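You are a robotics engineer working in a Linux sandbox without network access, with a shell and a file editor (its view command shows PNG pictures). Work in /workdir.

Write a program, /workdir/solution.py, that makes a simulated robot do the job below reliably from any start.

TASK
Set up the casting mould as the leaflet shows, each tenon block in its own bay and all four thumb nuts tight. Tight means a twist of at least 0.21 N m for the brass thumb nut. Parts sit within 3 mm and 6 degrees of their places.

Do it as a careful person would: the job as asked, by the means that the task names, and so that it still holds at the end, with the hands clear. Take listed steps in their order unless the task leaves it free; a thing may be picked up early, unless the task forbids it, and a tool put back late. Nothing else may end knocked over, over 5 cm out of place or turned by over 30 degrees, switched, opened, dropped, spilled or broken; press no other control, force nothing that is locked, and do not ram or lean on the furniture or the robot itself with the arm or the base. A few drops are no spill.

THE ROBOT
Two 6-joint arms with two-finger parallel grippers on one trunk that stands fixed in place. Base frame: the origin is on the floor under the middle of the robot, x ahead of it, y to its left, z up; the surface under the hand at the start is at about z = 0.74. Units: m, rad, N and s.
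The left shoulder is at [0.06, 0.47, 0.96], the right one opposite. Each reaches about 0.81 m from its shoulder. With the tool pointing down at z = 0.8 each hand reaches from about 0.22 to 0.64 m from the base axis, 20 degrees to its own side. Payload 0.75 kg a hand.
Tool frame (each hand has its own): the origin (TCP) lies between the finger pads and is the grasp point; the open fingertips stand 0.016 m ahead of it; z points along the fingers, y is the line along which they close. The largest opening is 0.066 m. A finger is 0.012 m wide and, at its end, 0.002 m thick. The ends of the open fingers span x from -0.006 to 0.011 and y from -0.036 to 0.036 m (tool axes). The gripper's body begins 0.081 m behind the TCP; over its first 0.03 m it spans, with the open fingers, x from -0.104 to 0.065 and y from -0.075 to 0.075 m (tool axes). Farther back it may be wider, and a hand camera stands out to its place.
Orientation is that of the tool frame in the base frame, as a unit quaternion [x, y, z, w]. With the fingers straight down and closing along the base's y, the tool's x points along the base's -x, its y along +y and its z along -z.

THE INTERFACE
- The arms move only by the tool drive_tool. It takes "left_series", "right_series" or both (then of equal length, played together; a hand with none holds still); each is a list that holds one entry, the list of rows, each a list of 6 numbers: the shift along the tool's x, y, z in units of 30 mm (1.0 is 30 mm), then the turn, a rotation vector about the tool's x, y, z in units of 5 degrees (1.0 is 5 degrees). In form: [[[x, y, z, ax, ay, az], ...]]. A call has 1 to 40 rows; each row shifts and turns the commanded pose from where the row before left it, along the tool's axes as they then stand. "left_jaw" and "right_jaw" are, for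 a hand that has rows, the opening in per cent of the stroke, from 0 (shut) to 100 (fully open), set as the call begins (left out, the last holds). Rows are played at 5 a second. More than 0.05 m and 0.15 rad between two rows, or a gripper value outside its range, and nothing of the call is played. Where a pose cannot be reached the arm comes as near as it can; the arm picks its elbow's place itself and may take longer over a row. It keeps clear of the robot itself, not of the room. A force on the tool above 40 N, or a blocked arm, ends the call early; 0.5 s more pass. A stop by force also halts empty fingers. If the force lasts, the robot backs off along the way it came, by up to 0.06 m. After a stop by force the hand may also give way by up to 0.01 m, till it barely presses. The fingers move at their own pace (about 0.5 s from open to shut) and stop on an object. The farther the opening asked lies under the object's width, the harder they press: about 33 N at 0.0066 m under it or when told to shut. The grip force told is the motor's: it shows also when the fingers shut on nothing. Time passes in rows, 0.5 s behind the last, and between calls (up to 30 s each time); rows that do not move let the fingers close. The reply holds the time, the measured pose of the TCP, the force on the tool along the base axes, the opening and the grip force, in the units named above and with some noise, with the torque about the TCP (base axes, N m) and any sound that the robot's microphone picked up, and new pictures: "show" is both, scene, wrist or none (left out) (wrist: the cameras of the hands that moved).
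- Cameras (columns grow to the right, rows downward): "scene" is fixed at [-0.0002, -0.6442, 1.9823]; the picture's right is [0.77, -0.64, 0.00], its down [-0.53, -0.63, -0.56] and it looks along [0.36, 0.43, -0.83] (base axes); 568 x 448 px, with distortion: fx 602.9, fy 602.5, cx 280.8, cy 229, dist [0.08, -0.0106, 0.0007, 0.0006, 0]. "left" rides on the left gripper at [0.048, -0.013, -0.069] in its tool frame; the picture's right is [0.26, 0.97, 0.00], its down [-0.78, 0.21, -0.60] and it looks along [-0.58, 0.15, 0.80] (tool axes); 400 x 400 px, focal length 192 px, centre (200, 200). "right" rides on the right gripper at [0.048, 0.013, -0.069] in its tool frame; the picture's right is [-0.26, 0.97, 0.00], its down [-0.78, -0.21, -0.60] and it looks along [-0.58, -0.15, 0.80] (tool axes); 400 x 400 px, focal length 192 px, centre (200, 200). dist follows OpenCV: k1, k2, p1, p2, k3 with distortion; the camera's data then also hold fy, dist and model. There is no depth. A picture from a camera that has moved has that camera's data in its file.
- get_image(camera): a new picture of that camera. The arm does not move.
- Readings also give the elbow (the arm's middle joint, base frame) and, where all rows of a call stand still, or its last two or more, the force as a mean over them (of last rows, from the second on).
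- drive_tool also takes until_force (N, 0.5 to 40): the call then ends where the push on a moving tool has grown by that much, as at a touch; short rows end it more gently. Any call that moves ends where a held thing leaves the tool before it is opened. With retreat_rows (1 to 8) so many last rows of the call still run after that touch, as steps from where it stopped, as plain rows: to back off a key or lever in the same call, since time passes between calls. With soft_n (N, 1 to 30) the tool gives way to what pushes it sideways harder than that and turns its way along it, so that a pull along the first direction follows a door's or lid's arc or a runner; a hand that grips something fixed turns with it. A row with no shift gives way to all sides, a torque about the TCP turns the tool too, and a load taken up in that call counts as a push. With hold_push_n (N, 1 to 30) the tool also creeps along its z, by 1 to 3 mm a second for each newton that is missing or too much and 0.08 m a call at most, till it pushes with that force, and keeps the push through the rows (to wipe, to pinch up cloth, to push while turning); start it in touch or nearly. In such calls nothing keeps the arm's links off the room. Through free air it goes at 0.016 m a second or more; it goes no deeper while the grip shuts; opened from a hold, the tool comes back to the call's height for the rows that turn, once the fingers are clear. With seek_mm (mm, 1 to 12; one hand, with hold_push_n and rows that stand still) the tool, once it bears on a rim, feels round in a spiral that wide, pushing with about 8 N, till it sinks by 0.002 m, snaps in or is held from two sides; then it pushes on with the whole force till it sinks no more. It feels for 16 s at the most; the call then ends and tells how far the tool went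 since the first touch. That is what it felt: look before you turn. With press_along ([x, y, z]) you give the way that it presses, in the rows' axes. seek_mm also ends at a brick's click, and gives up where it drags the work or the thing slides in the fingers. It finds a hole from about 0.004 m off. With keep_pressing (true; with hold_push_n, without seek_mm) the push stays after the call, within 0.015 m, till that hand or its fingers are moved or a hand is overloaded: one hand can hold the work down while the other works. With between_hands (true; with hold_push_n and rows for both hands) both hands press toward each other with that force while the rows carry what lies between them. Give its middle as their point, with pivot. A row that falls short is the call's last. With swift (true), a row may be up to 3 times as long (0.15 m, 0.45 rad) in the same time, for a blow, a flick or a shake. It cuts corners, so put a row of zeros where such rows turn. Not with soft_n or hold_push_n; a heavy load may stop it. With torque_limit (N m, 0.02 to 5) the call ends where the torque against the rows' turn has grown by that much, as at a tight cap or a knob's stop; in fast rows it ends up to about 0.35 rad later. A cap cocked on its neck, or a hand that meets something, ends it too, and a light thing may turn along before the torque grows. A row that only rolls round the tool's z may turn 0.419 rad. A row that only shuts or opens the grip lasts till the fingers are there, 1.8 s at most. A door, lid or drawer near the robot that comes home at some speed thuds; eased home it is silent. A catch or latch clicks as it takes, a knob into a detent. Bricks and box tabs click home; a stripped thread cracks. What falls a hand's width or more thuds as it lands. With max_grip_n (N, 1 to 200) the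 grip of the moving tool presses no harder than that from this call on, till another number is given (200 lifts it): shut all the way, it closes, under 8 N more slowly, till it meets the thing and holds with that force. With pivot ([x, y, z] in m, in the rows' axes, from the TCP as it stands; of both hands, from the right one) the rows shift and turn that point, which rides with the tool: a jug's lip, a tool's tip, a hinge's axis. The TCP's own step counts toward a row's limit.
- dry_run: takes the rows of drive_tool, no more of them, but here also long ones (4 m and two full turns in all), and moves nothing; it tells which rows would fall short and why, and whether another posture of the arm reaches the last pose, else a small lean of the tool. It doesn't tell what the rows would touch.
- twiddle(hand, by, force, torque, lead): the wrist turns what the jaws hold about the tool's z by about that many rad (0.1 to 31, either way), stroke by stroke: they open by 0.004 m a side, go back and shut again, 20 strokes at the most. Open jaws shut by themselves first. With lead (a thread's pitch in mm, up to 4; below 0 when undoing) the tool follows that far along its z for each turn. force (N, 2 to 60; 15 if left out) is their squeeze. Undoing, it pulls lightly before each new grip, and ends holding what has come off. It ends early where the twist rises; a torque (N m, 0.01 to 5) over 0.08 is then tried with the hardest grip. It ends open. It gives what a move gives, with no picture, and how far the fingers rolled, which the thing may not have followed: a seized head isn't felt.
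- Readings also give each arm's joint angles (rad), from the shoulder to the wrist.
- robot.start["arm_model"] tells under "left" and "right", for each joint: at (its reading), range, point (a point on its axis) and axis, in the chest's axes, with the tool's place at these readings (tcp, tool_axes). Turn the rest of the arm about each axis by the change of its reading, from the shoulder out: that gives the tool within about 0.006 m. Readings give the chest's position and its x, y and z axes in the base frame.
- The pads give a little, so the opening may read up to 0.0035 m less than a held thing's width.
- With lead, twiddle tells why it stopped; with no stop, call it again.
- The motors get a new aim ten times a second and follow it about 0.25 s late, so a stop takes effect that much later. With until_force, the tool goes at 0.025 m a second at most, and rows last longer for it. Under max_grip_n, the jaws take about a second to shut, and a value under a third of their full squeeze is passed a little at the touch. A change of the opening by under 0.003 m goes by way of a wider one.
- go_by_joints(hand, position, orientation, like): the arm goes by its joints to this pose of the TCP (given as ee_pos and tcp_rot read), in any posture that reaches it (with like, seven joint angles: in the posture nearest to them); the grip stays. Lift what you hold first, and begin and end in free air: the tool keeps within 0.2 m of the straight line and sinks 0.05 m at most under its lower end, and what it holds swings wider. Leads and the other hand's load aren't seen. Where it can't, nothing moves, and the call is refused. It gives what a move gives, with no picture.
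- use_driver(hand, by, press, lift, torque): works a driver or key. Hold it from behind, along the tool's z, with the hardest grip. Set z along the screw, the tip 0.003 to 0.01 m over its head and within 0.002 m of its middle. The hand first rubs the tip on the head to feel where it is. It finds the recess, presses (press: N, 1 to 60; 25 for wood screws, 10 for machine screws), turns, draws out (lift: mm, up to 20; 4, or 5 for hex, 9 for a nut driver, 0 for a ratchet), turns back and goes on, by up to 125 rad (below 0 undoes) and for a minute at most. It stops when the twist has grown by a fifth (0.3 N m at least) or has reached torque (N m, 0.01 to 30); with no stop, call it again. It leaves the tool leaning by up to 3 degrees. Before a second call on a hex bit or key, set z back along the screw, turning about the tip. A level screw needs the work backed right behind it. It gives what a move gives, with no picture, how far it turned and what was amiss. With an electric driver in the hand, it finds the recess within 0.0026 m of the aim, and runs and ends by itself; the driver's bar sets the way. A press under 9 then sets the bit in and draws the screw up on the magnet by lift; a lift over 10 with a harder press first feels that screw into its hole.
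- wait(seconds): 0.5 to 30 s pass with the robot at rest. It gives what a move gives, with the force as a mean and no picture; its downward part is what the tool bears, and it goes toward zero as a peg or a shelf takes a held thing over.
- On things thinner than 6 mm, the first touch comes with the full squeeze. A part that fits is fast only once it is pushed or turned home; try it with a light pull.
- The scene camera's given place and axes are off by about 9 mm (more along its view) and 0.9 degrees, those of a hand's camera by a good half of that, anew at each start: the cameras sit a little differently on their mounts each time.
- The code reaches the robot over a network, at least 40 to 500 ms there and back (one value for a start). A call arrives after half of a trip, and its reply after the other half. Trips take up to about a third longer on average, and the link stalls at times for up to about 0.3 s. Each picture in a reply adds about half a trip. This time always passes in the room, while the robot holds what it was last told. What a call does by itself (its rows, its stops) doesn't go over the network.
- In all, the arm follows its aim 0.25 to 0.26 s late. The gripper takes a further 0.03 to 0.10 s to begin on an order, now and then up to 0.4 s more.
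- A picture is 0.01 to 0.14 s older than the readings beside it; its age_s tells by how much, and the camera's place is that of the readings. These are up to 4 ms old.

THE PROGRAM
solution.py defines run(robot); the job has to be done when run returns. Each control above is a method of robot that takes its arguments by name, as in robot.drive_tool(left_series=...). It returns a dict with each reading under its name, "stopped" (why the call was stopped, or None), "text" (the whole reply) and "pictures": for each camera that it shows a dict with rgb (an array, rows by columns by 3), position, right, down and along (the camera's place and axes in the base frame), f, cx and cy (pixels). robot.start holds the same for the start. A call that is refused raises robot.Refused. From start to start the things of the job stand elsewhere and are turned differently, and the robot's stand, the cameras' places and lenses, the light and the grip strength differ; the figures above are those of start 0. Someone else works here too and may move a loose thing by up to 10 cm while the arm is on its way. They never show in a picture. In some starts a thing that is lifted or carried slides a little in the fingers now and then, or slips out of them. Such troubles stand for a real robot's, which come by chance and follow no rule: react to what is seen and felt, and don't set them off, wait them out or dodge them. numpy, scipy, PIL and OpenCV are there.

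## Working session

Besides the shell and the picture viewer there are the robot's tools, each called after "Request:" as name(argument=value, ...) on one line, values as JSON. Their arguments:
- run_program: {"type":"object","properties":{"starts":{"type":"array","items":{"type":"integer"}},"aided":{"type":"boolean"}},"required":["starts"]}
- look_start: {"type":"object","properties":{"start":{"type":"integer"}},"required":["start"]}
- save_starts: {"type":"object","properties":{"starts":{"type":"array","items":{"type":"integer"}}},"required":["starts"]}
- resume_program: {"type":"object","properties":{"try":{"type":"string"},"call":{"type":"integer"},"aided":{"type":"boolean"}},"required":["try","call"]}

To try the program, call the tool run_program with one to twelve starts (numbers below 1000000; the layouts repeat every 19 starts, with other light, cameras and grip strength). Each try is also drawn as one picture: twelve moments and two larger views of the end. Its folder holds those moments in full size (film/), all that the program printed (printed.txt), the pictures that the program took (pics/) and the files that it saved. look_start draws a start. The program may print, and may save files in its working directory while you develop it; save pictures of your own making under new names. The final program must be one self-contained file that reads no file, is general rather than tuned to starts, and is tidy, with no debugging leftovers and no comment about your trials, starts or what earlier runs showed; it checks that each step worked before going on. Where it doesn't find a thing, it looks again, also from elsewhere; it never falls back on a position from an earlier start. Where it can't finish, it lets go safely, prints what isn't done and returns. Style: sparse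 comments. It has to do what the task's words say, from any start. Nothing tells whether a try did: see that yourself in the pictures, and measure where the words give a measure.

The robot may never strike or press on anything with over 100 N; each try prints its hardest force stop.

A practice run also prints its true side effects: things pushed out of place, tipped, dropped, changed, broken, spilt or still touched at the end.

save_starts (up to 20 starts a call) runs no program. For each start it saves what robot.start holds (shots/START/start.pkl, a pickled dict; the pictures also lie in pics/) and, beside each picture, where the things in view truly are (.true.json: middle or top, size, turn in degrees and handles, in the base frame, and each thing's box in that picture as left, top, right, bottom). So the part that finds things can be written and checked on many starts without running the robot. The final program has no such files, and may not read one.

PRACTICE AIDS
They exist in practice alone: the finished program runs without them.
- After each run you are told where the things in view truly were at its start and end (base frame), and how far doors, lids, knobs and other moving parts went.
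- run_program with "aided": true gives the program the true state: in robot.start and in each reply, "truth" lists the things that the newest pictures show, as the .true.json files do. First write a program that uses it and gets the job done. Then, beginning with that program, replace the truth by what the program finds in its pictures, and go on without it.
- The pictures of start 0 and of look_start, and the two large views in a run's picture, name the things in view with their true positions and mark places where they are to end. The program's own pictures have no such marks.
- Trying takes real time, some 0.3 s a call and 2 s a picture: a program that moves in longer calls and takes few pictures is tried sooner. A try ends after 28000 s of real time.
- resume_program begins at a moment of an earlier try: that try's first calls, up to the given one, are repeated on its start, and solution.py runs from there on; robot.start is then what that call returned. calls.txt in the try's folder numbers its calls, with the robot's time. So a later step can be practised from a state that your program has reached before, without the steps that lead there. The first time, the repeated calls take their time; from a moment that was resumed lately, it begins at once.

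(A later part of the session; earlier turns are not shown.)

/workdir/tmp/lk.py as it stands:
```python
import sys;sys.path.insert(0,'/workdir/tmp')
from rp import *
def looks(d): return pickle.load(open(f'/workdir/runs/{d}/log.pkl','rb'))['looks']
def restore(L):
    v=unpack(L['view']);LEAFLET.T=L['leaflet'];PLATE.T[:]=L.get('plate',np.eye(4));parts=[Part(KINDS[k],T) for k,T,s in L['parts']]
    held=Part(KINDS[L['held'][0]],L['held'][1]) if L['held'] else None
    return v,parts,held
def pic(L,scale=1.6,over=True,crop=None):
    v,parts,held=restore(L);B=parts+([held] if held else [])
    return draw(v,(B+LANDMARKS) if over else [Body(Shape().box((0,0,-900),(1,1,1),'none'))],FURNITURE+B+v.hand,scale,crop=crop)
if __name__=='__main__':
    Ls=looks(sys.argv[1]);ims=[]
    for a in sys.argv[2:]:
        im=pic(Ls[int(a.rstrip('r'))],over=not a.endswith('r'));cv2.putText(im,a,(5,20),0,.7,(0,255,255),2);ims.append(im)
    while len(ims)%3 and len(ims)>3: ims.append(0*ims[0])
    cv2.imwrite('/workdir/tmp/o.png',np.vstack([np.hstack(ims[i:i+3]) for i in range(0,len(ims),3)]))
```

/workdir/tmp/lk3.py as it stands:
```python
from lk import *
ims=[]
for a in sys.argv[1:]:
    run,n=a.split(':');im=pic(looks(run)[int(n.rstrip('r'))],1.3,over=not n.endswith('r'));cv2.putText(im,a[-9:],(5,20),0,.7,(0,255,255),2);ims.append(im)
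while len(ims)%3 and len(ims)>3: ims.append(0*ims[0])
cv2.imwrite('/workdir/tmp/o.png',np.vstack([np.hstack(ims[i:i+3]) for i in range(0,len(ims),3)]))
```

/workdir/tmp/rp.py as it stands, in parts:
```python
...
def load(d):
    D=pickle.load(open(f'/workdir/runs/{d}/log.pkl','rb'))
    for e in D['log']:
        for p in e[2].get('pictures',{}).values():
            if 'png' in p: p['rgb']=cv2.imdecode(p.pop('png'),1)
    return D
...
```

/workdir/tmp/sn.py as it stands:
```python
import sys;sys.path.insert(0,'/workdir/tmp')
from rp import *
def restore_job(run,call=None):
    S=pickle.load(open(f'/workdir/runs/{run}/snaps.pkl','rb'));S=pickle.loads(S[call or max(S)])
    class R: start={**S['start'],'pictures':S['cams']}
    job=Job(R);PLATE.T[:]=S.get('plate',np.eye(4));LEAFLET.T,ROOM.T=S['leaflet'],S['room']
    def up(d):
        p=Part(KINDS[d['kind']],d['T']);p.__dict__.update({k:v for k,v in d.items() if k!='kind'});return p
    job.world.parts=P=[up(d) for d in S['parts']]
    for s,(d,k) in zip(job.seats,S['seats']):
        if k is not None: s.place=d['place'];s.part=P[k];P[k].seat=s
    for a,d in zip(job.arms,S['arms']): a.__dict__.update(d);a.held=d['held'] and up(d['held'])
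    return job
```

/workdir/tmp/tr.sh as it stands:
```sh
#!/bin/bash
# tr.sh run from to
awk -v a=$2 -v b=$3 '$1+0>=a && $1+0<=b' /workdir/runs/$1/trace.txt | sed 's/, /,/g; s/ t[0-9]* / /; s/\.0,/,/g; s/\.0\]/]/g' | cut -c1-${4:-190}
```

```bash
cd /workdir && sed -n '/^class World/,$p' src/e_world.py
```

```text
class World:
    """What is known of the things on the table."""

    def __init__(self):
        self.parts = []

    def scene(self, *without):
        return [body for body in FURNITURE + self.parts if body not in without]

    def loose(self, kind):
        return [part for part in self.parts if part.kind is kind and part.seat is None]

    def find_leaflet(self, views):
        strip = np.array([(0, y, h) for y in range(-205, 206, 10) for h in (-12, 8, 20, 40)]) * MM @ LEAFLET_LEAN.T
        sign = np.tile([-1, 1, 1, 1], len(strip) // 4)
        seen = [(view, view.render(self.scene(LEAFLET, TABLE))[0]) for view in views]

        def merit(x):
            points = strip @ turns_by(x[:, 2:] * UP).transpose(0, 2, 1) + (x * [1, 1, 0] - 7 * MM * UP)[:, None]
            total = 0
            for view, depth in seen:
                pixel = view.project(points)
                u, v = np.rint(pixel).astype(int).clip(0, view.size - 1).transpose(2, 0, 1)
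                total += (view.hues['pale'][v, u] * sign * view.inside(pixel) * np.isinf(depth[v // 2, u // 2])).sum(1)
            return total

        x, _ = climb(merit, (0.2, 0.0, 0.0), np.array([0.015, 0.1, 3 * DEG]), 600, 7)
        LEAFLET.T = pose((*x[:2], -7 * MM), rot_z(x[2]))
        locate_body(LEAFLET, views, self.scene(), spread((5, 8, 1), (0.1, 0.5, 1.2)))

    def coverage(self, part, view):
        """The share of a part's visible outline that has its hue, and that outline's area."""
        hue = view.hues[part.kind.hue]
        points = apply(part.T, part.kind.skin)
        facing = ((part.kind.normals @ part.T[:3, :3].T) * (view.T[:3, 3] - points)).sum(1)
        z = (points - view.T[:3, 3]) @ view.T[:3, 2]
        pixel = view.project(points)
        seen = (facing > 0) & view.inside(pixel, 1) & (z > 0.02)
        if seen.any():
            seen[seen] = cast(self.scene(part) + view.hand, view.T[:3, 3], points[seen] - view.T[:3, 3])[0] > 0.99
        if not seen.any():
            return 0.0, 0.0
        area = (part.kind.areas * facing * view.focus[0] ** 2 / z ** 3)[seen]
        x, y = np.rint(pixel[seen]).astype(int).T
        return np.average(hue[y, x] > 0, weights=area * (0.1 + np.abs(hue[y, x]))), area.sum()

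    def coverage_in(self, part, views):
        share, area = np.array([self.coverage(part, view) for view in views]).T
        return share @ area / max(area.sum(), 1)

    def missing(self):
        return [kind for kind in KINDS if sum(part.kind is kind for part in self.parts) < kind.count]

    def check_racks(self, views):
        for kind, T in RACKED:
            self.parts.append(Part(kind, T.copy()))
        for part in self.parts[::-1]:
            part.fit, part.racked = locate_body(part, views, self.scene(), spread((1, 2, 0.2), (0.3, 0.3, 0.7)))[1], True
            if part.fit < 0.22 or self.coverage_in(part, views) < 0.4:
                self.parts.remove(part)

    def absorb(self, view, *spared):
        """Forget the parts that a view shows to be gone, and add those that it shows anew."""
        for part in [part for part in self.parts if part.seat is None and part not in spared]:
            share, area = self.coverage(part, view)
            distance = norm(part.T[:3, 3] - view.T[:3, 3])
            if area > max(2 * part.kind.quarter * (view.focus[0] / distance) ** 2, 60) and distance < 0.45:
                if share < 0.2:
                    self.parts.remove(part)
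                elif len(part.views) == 1:
                    self.refit(part, part.views + [view])
        self.discover(view, [kind for kind in KINDS if sum(part.kind is kind and (part.racked or bool(part.seat)) for part in self.parts) < kind.count])

    def discover(self, view, kinds):
        scene = self.scene()
        depth, owner = view.render(scene)
        hit = view.T[:3, 3] + view.rays(np.indices(depth.shape)[::-1].reshape(2, -1).T * 2 + 0.5) * depth.reshape(-1, 1).clip(0, 9)
        near = ((hit > [-0.3, -0.66, -0.02]) & (hit < [0.36, 0.5, 0.2])).all(1).reshape(depth.shape)
        barred = ~near | (owner >= len(scene)) | (owner == scene.index(LEAFLET))
        for hue in ('blue', 'green', 'red', 'pale', 'gold'):
            if hue not in [kind.hue for kind in kinds]:
                continue
            alike = [k for k, body in enumerate(scene) if body in STUD_BODIES
                     or isinstance(body, Part) and (body.kind.hue == hue or hue in ('pale', 'gold'))]
            known = cv2.dilate((barred | np.isin(owner, alike)).astype(np.uint8), np.ones((3, 3))).repeat(2, 0).repeat(2, 1) > 0
            evidence = np.where(known, view.hues[hue].clip(max=0), view.hues[hue])
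            count, labels, stats, centres = cv2.connectedComponentsWithStats(
                cv2.morphologyEx((evidence > 0.1).astype(np.uint8), cv2.MORPH_OPEN, np.ones((2, 2))))
            for k in sorted(range(1, count), key=lambda k: -stats[k, 4])[:10]:
                blob = np.argwhere((labels == k) & (evidence > 0))[:, ::-1]
                for _ in range(3):
                    part = self.explain(view, [kind for kind in kinds if kind.hue == hue], blob, evidence, depth) if len(blob) > 14 else None
                    if part is None:
                        break
                    hull = cv2.convexHull(np.rint(view.project(apply(part.T, part.kind.rim))).clip(-9999, 9999).astype(np.int32))
                    taken = cv2.dilate(cv2.fillConvexPoly(np.zeros(evidence.shape, np.uint8), hull, 1), np.ones((5, 5))) > 0
                    evidence[taken] = evidence[taken].clip(max=0)
                    blob = blob[evidence[blob[:, 1], blob[:, 0]] > 0]

    def explain(self, view, kinds, blob, evidence, depth):
        """Add the resting part that best covers a blob of unexplained pixels, if any does."""
        middle = blob[norm(blob - blob.mean(0), axis=1).argmin()]
        ray, distance = view.rays(middle)[0], depth[middle[1] // 2, middle[0] // 2]
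        foot, scale = view.T[:3, 3] + ray * distance, (view.focus[0] / distance) ** 2
        kinds = [kind for kind in kinds if len(blob) > 0.8 * kind.quarter * scale]
        if not kinds:
            return None
        ground, seen, found = Ground(self.scene(), foot), [(view, cv2.GaussianBlur(evidence, (0, 0), 0.8), depth)], []
        for kind in kinds:
            for R in kind.rests:
                T = best_resting(kind, R, foot + ray * kind.depth(R) / ray[2], ground, seen)
                score, area = overlaps(kind, T[None], seen)[:, 0]
                if score > max(0.3 * area, 10) and area > 1.2 * kind.quarter * scale:
                    found.append((score * (1 if R is kind.rests[0] else 0.85), kind, T))
        if not found:
            return None
        _, kind, T = max(found, key=lambda entry: entry[0])
        part, before = Part(kind, T), self.parts
        rivals = self.crossing(part)
        if any(rival.seat or rival.kind.quarter > kind.quarter for rival in rivals):
            return None
        self.parts = [other for other in before if other not in rivals] + [part]
        if self.refit(part, [view]) < max([0.15] + [0.8 * rival.fit for rival in rivals if rival.kind is kind]):
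            self.parts = before
            return None
        return part

    def crossing(self, part):
        """The other parts that would share a part's space."""
        return [other for other in self.parts if other is not part and any(
            clearance(apply(a.T, a.kind.skin * 0.6), [b]) < 0 for a, b in ((part, other), (other, part)))]

    def review(self, views, parts=None):
        """Fit each loose part to the views that show it best, and drop the doubtful and the surplus ones."""
        for part in parts or [part for part in self.parts if part.seat is None and not part.racked]:
            share, area = np.array([self.coverage(part, view) for view in views]).T
            best = [views[k] for k in np.argsort(-area)[:4] if area[k] > 0.08 * area.max()]
            if not best or self.refit(part, best, thorough=True) < 0.15 or self.coverage_in(part, views) < 0.4:
                self.parts.remove(part)
        self.prune()

    def prune(self):
        for part in sorted(self.parts, key=lambda part: part.fit):
            surplus = sum(other.kind is part.kind for other in self.parts) > part.kind.count
            if part.seat is None and not part.racked and (surplus or self.crossing(part)):
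                self.parts.remove(part)

    def refit(self, part, views, thorough=False):
        """Sharpen a loose part's pose in some views. Gives the support that its edges find."""
        kind, scene, start = part.kind, self.scene(), part.T
        part.views, part.racked = views, False
        ground, slant, results = Ground(self.scene(part), start[:3, 3]), np.clip(0.2 / kind.half.max(), 2, 15), []

        def is_level(T):
            return np.ptp(ground(T[:3, 3] + (kind.rim @ T[:3, :3].T) * np.linspace(0.3, 1, 4)[:, None, None])) < 2 * MM

        def settle(T):
            part.T = lying_flat(kind, T, ground)
            fit = locate_body(part, views, scene, spread((3, 3, 0.3), (0.2, 0.2, slant)))[1]
            results.append((fit, 0.06 * is_level(part.T) + 0.03 * (part.T[2, 2] > 0.9), part.T))
            return fit * is_level(part.T)

        def polish(T):
            part.T = T
            fit = locate_body(part, views, scene, spread(2, slant * 0.4))[1]
            results.append((fit, -0.25 * is_level(part.T), part.T))

        if settle(start) < 0.45 or thorough:
            seen = [(view, *self.evidence_for(part, view)) for view in views]
            rested = [best_resting(kind, R, start[:3, 3], ground, seen) for R in kind.rests]
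            order = np.argsort(-overlaps(kind, np.array(rested), seen)[0])
            for T in rested + [rested[0] @ pose(R=rot_z(np.pi / (1 + (kind in BLOCKS))))] * (kind in BLOCKS + [END_WALL]):
                settle(T)
            if not all(map(is_level, [start, rested[0]])) or max(result[0] for result in results) < 0.3:
                polish(start)
                for T in (start, rested[0], rested[order[0] or order[1]]):
                    polish(best_leaning(kind, T, slant * DEG, ground, seen))
            scores = overlaps(kind, np.array([T for *_, T in results]), seen)[0]
            results = [(fit, bonus + score / max(scores.max(), 1), T) for (fit, bonus, T), score in zip(results, scores)]
        part.fit, _, T = max(results, key=lambda result: result[0] + result[1])
        part.T = kind.upright(T)
        if kind in BLOCKS and abs(T[2, 0]) < 0.7:
            top = max((kind.upright(T @ pose(R=rot_x(a))) for a in (0, np.pi / 2)), key=lambda face: face[2, 2])
            part.T = top @ pose(R=rot_x(np.pi / 2 * (self.stripes(top, part.views) > 0.06)))
        return part.fit

    def confirm(self, part, view):
        """Refit a loose part with a close view. Gives whether it is still about there."""
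        share, area = self.coverage(part, view)
        if area < 150:
            return True
        if share > 0.65:
            if part.racked:
                locate_body(part, [view], self.scene(), spread((1, 1, 0.2), (0.3, 0.3, 0.7)))
            else:
                self.refit(part, [view] + part.views[:2])
            if self.support(part, view) > 0.3 and self.coverage(part, view)[0] > 0.7:
                return True
        if share > 0.2 and self.refit(part, [view], thorough=True) > 0.2 and self.coverage(part, view)[0] > 0.6:
            return True
        self.parts.remove(part)
        return False

    def support(self, body, view):
        """How well a body's edges lie on those of a picture, from 0 to 1."""
        edges = Edges(view, [body], self.scene(body) + [body] + view.hand, 3.0).search(3)
        fit = (edges.score * np.exp(-0.5 * (edges.offset / edges.slack / 0.8) ** 2)).max(1, initial=0)
        return float(np.average(fit, weights=edges.weight)) if len(fit) else 0.0

    def judge(self, part, views, fits, poses):
        """Merits of some poses of a part, from the support of their edges and the hue within their outlines."""
        score, area = np.zeros((2, len(poses)))
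        for view in views:
            evidence, depth = self.evidence_for(part, view)
            for k, T in enumerate(poses):
                shown = view.render([Body(part.shape, T)])[0] < depth
                score[k], area[k] = score[k] + evidence[::2, ::2][shown].sum(), area[k] + shown.sum()
        return fits + score / max(area.mean(), 30) * (0.1 if part.kind.hue in ('pale', 'gold') else 0.5)

    def is_seated(self, part, seat, views):
        """Whether a part is in a seat, as it is unless the views show it elsewhere or not at all."""
        kind, believed, slant = part.kind, part.T, np.clip(0.1 / part.kind.half.max(), 1, 5)
        part.T = seat.T.copy()
        if sum(self.coverage(part, view)[1] for view in views) < 120:
            return True
        found = []
        for T, cov in ((seat.T, spread((0.7, 0.7, 0.2), 0.3 * slant)), (believed, spread(3, 2 * slant))):
            part.T = T.copy()
            found.append((locate_body(part, views, self.scene(), cov)[1], part.T))
        part.T = found[0][1]
        shown = self.coverage_in(part, views) > 0.45
        if not shown or found[0][0] < 0.25:
            part.T = believed
            found.append((self.refit(part, views, thorough=True), part.T))
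        merits = self.judge(part, views, *zip(*found))
        merits[0] += 0.08 if shown else -1
        part.fit, part.T = found[merits.argmax()]
        return shown and norm(apply(kind.nearest(part.T, seat.T), kind.rim) - apply(seat.T, kind.rim), axis=1).max() < 3 * MM

    def evidence_for(self, part, view):
        """A view's evidence for a part, less what other parts account for, and the depth of what may hide it."""
        scene = self.scene(part, TABLE)
        depth, owner = view.render(scene)
        hue = view.hues[part.kind.hue]
        alike = [k for k, body in enumerate(scene) if body is LEAFLET or body in self.parts and body.kind.hue == part.kind.hue]
        known = np.isin(owner, alike).repeat(2, 0).repeat(2, 1)
        return cv2.GaussianBlur(np.where(known, hue.clip(max=0), hue), (0, 0), 0.8), depth

    @staticmethod
    def stripes(T, views):
        """Contrast of the plies across a block's upper face. They show on its sides, not on its top."""
        grid = np.dstack([*np.meshgrid(np.linspace(-15, 15, 9), np.linspace(-11, 11, 33), indexing='ij'), np.full((9, 33), 16)])
        points, found = apply(T, grid * MM), [0.0]
        for view in views:
            to_face, pixels = points.reshape(-1, 3) - view.T[:3, 3], view.project(points)
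            if view.inside(pixels).all() and norm(pixels[4, 0] - pixels[4, -1]) > 12:
                if (cast(view.hand, view.T[:3, 3], to_face)[0] > 1).all():
                    profile = np.median(np.log(view.colours(pixels) + 12).mean(2), 0)
                    ticks = np.arange(len(profile))
                    found.append((profile - np.polyval(np.polyfit(ticks, profile, 4), ticks)).std())
        return np.median(found[1:] or found)
```

```bash
cd /workdir/tmp && export OPENBLAS_NUM_THREADS=1; ./tr.sh 030_start32 283 345 175 | grep "look" | sed 's/held.*at/at/' | head -12; ./tr.sh 030_start32 395 445 175 | grep "look\|plan\|peck" | sed 's/held.*at/at/' | head -24;  ./tr.sh 030_start32 530 575 175 | grep "look\|plan\|peck\|SEAT" | sed 's/held.*at/at/' | head -24; python3 - <<'E'
import pickle
L=pickle.load(open('/workdir/runs/030_start32/log.pkl','rb'))['log']
for n in (290,308,309,315,316,440,570):
    for m in range(n,n+6):
        T=L[m-1][2].get('truth')
        if L[m-1][0]=='get_image': print(m,[(t['name'][:12],t['centre'],t['yaw']) for t in T if 'bar' in t['name'] or 'end w' in t['name']]);break
E
python3 lk3.py 030_start32:77 030_start32:78 030_start32:78r
```

```text
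283  look#69 cam [0.53,0.43] dr [0.4,0.1] pl [0.1,-0.8,-0.3] at [-68.2,-1.4,74.7] w9.1
288  look#71 cam [0.65,0.45] dr [0.9,0.3] pl [0.1,-0.5,-0.3]
291  look#73 cam [0.41] dr [0.2] pl [0.1,-0.5,-0.3]
300  look#74 cam [0.17] dr [0] pl [0.1,-0.5,-0.3] at [9.2,-149.1,47.2] w23.4
304  look#75 cam [0.58,0.52] dr [0.4,0.2] pl [-0.2,0,-0.2] at [-1.1,40.7,124.1] w23.4
309  look#77 cam [0.62,0.54] dr [0.3,0.2] pl [-0.1,-0,-0.2] at [-0.5,38.8,105.8] w23.4
312  look#79 cam [0.59,0.54] dr [0.2,0.2] pl [-0.2,-0,-0.2] at [-1.7,36.9,111.8] w23.4
316  look#81 cam [0.63,0.54] dr [0.4,0.2] pl [-0.1,-0.1,-0.2] at [-0.4,37.8,105.8] w23.4
319  look#83 cam [0.52,0.54] dr [0.2,0.2] pl [-0.1,-0,-0.2] at [-2.6,35.7,110.5] w23.4
323  look#85 cam [0.62,0.54] dr [0.2,0.4] pl [-0.1,0,-0.2] at [-1,38,105.8] w23.4
326  look#87 cam [0.55,0.54] dr [0.3,0.3] pl [-0.1,-0.1,-0.2] at [-2.6,35.4,111.4] w23.4
330  look#89 cam [0.59,0.55] dr [0.2,0.4] pl [-0.1,-0.1,-0.2] at [-0.7,38.1,105.6] w23.4
396   peck 1 [2.1,-1.1,0.5][-0.4,-1,-0.1]
398  look#125 cam [0.49,0.55] dr [0.2,0.3] pl [-0,-0.1,-0.2] at [1.4,37.4,105.6] w23.4
401  look#127 cam [0.5,0.54] dr [0.3,0.2] pl [-0,-0.1,-0.2] at [0.7,34.8,112.2] w23.4
403  look#129 cam [0.55] dr [0.3] pl [-0,-0.1,-0.2] at [-0.2,31.8,129.9] w23.4
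406  look#130 cam [0.54] dr [0.3] pl [0.3,0.3,-0.3] at [-188,-44.9,102.4] w23.4
414  look#131 cam [0.59] dr [0] pl [-0.3,0.7,-0.1]
417  look#132 cam [0.48] dr [0.2] pl [-0.2,0.4,-0.1]
417 plan clamp bar [-193,-18,-6] tilt0 left c0.1 lean10 [0,0,1] direct
419  look#133 cam [0.47] dr [0.3] pl [0.4,0.5,-0.2]
427  look#134 cam [0.39] dr [0.3] pl [0.4,0.5,-0.2] at [-194.8,-18.1,34.4] w23.5
431  look#135 cam [0.58,0.53] dr [0.6,0.3] pl [-0.1,0.1,-0.2] at [-2,43,127.4] w23.5
435   peck 1 [-0.1,3.5,-4.4][0,-0.6,-0.3]
437  look#137 cam [0,0.53] dr [0.1,0.2] pl [-0,0.1,-0.2] at [0.4,45.6,100.4] w23.5
440  look#139 cam [0.54,0.52] dr [0.1,0.2] pl [-0.1,0.1,-0.2] at [1.6,48.4,119] w23.5
442   peck 2 [0.1,2.2,-5.4][-0.3,-0.8,0.1]
444  look#141 cam [0,0.54] dr [0.1,0.2] pl [-0.1,0.2,-0.1] at [-0.3,45.1,97.6] w23.5
530  look#187 cam [0.58,0.53] dr [0.3,0.3] pl [-0.1,0.2,-0.1] at [-0.9,38,107.7] w23.5
533  look#189 cam [0.58,0.54] dr [0.3,0.3] pl [-0.1,0.2,-0.1] at [-2,35.2,114.8] w23.5
535  look#191 cam [0.61] dr [0.1] pl [-0.4,0.5,-0] at [-3.7,32.9,133.3] w23.5
537  look#192 cam [0.63] dr [0.2] pl [-0.4,0.5,-0] at [-188,116.7,21.5] w23.5
545  look#193 cam [0.59] dr [0.4] pl [-0.3,0.4,-0]
548  look#194 cam [0.48] dr [0.1] pl [-0.1,0.3,-0.2]
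548 plan clamp bar [-184,77,-6] tilt0 left c0.1 lean0 [-0,-0,0] direct
550  look#195 cam [0.49] dr [0.3] pl [1.3,-0.9,-0.5]
560  look#196 cam [0.48] dr [0.3] pl [1.3,-0.9,-0.5] at [-186.6,77.3,35.9] w23.2
564  look#197 cam [0.58,0.51] dr [1.8,0.2] pl [0,-0,-0.2] at [-3.3,41.9,126.1] w23.2
568   peck 1 [-0.5,2.3,-8.4][-0.4,-0.3,0.3]
570  look#199 cam [0,0.54] dr [0.2,0.2] pl [-0,0.2,-0.2] at [0.4,43.5,97.1] w23.2
573  look#201 cam [0.53,0.52] dr [0.1,0.2] pl [-0,0.3,-0.2] at [0.9,43.5,85.3] w23.2
291 [('yellow end w', [0.495, -0.011, 0.792], 180.0), ('yellow end w', [0.495, 0.155, 0.792], 0.0), ('aluminium cl', [0.51, -0.077, 0.768], -90.0), ('aluminium cl', [0.51, -0.133, 0.768], -90.0)]
308 [('yellow end w', [0.495, -0.011, 0.792], 180.0), ('yellow end w', [0.495, 0.155, 0.792], 0.0), ('aluminium cl', [0.495, 0.111, 0.858], -90.0), ('aluminium cl', [0.51, -0.133, 0.768], -90.0)]
309 [('yellow end w', [0.495, -0.011, 0.792], 180.0), ('yellow end w', [0.495, 0.155, 0.792], 0.0), ('aluminium cl', [0.495, 0.111, 0.858], -90.0), ('aluminium cl', [0.51, -0.133, 0.768], -90.0)]
315 [('yellow end w', [0.495, -0.011, 0.792], 180.0), ('yellow end w', [0.495, 0.155, 0.792], 0.0), ('aluminium cl', [0.495, 0.11, 0.858], -90.0), ('aluminium cl', [0.51, -0.133, 0.768], -90.0)]
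316 [('yellow end w', [0.495, -0.011, 0.792], 180.0), ('yellow end w', [0.495, 0.155, 0.792], 0.0), ('aluminium cl', [0.495, 0.11, 0.858], -90.0), ('aluminium cl', [0.51, -0.133, 0.768], -90.0)]
440 [('yellow end w', [0.495, -0.011, 0.792], 180.0), ('yellow end w', [0.496, 0.155, 0.792], 0.0), ('aluminium cl', [0.536, 0.119, 0.874], -91.0), ('aluminium cl', [0.51, -0.133, 0.768], -90.0)]
570 [('yellow end w', [0.495, -0.011, 0.792], 180.0), ('yellow end w', [0.496, 0.155, 0.792], 0.0), ('aluminium cl', [0.494, 0.115, 0.85], -90.0), ('aluminium cl', [0.51, -0.133, 0.768], -90.0)]
```

View /workdir/tmp/o.png

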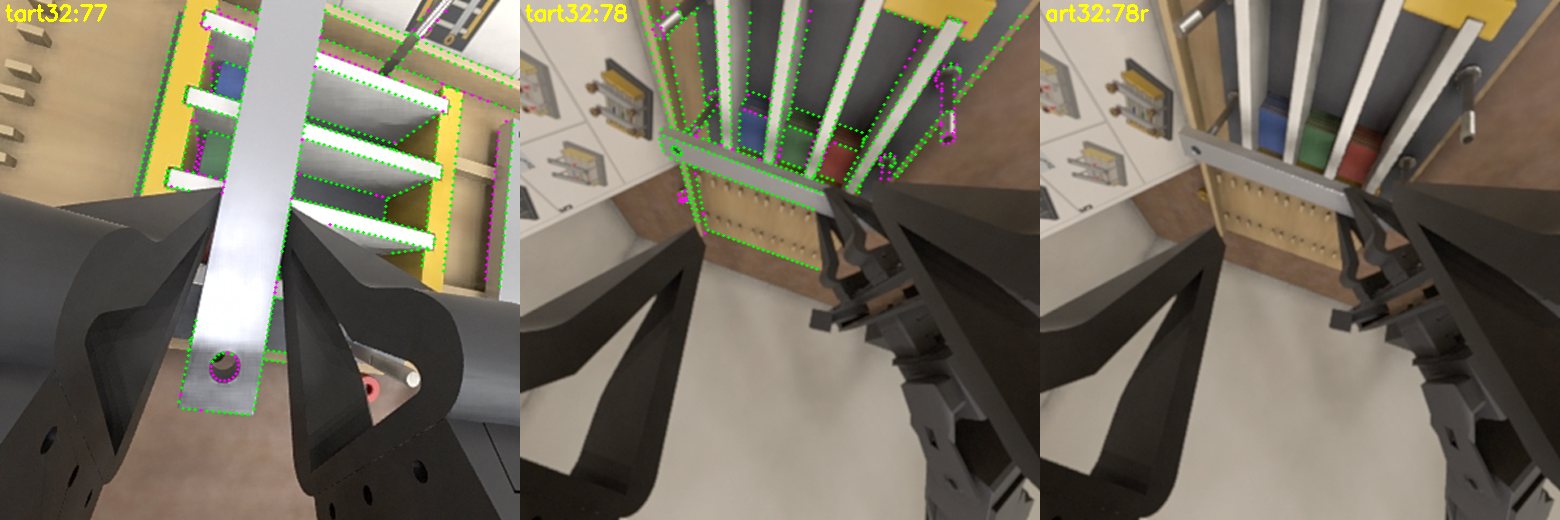

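```bash
cd /workdir/tmp && export OPENBLAS_NUM_THREADS=1; python3 pp.py 030_start32 303 319 | cut -c1-150; python3 - <<'E'
import pickle,numpy as np
np.set_printoptions(suppress=True,linewidth=200,precision=4)
L=pickle.load(open('/workdir/runs/030_start32/log.pkl','rb'))['log']
for n in range(306,313):
    e=L[n-1];print(n,e[0],e[1].get('camera'),e[2].get('time'),e[2].get('left_ee_pos'),e[2].get('left_joint angles'),(e[4][0][1][:6]*1e3).round(1))
E
```

```text
303 look
304 look
305 l 6 pinch [-45.2  39.1 107. ] aim [-46.9  40.2 100.5] lean40 w23.4 F [ 1.7 -1.3  4.6] clr [29. 30.] 
306 l 6 pinch [-43.8  39.  108.4] aim [-45.2  40.4 102.2] lean40 w23.4 F [ 1.1 -1.5  3.2] clr [30. 30.] 
307 l 20 pinch [-43.5  40.6 105.8] aim [-45.5  44.7  90.7] lean42 w23.4 F [-4.9  3.7 12.8] clr [28.8 30. ] 
308 look
309 look
310 l 5 pinch [-45.2  38.6 112.2] aim [-42.9  33.9 125.1] lean41 w23.4 F [  1.   -0.9 -10.1] clr [30. 30.] 
311 look
312 look
313 l 6 pinch [-44.2  39.6 108.2] aim [-45.2  40.4 102.3] lean41 w23.4 F [ 1.7 -1.9  3.9] clr [30. 30.] 
314 l 20 pinch [-43.4  40.1 105.5] aim [-47.   45.4  89.4] lean43 w23.4 F [-0.9 -1.4 11.7] clr [27.9 30. ] 
315 look
316 look
317 l 5 pinch [-46.2  37.2 111.3] aim [-42.6  33.1 125.2] lean42 w23.4 F [  1.8  -1.2 -10.1] clr [30. 30.] 
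318 look
319 look
306 drive_tool None 553.2 [0.4392, 0.1194, 0.8629] [0.934, 0.48, 0.0, 1.724, -0.857, 0.695, -1.59] [-17.3   1.3   2.   80.9  11.2 -66.8]
307 drive_tool None 557.8 [0.4396, 0.1218, 0.86] [0.934, 0.476, 0.0, 1.752, -0.915, 0.668, -1.525] [-17.3   1.3   2.   80.9  11.2 -66.8]
308 get_image left None None None [-17.3   1.3   2.   80.9  11.2 -66.8]
309 get_image right None None None [-17.2   1.2   1.6  80.9  11.6 -66.8]
310 drive_tool None 560.4 [0.4379, 0.1193, 0.8661] [0.941, 0.469, 0.0, 1.737, -0.885, 0.695, -1.56] [-17.2   1.2   1.6  80.9  11.6 -66.8]
311 get_image left None None None [-17.2   1.2   1.6  80.9  11.6 -66.8]
312 get_image right None None None [-17.2   1.2   1.9  80.9  11.3 -66.8]
```

```bash
cd /workdir && ls && wc -l src/*.py && cat mk.sh
```

```text
ba.py
dev.py
e1.py
e2.py
e3.py
e4.py
e5.py
geo.py
kin.py
kin2.py
lib0.py
mk.sh
mont.py
pics
runs
shots
solution.py
src
src_030
start0
tmp
    93 src/a_base.py
   155 src/b_shapes.py
   262 src/c_vision.py
   216 src/d_parts.py
   419 src/e_world.py
   310 src/f_arm.py
   404 src/g_plan.py
   639 src/h_job.py
    11 src/i_run.py
  2509 total
#!/bin/bash
cd /workdir; cat src/[a-y]_*.py "$@" > solution.py
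```

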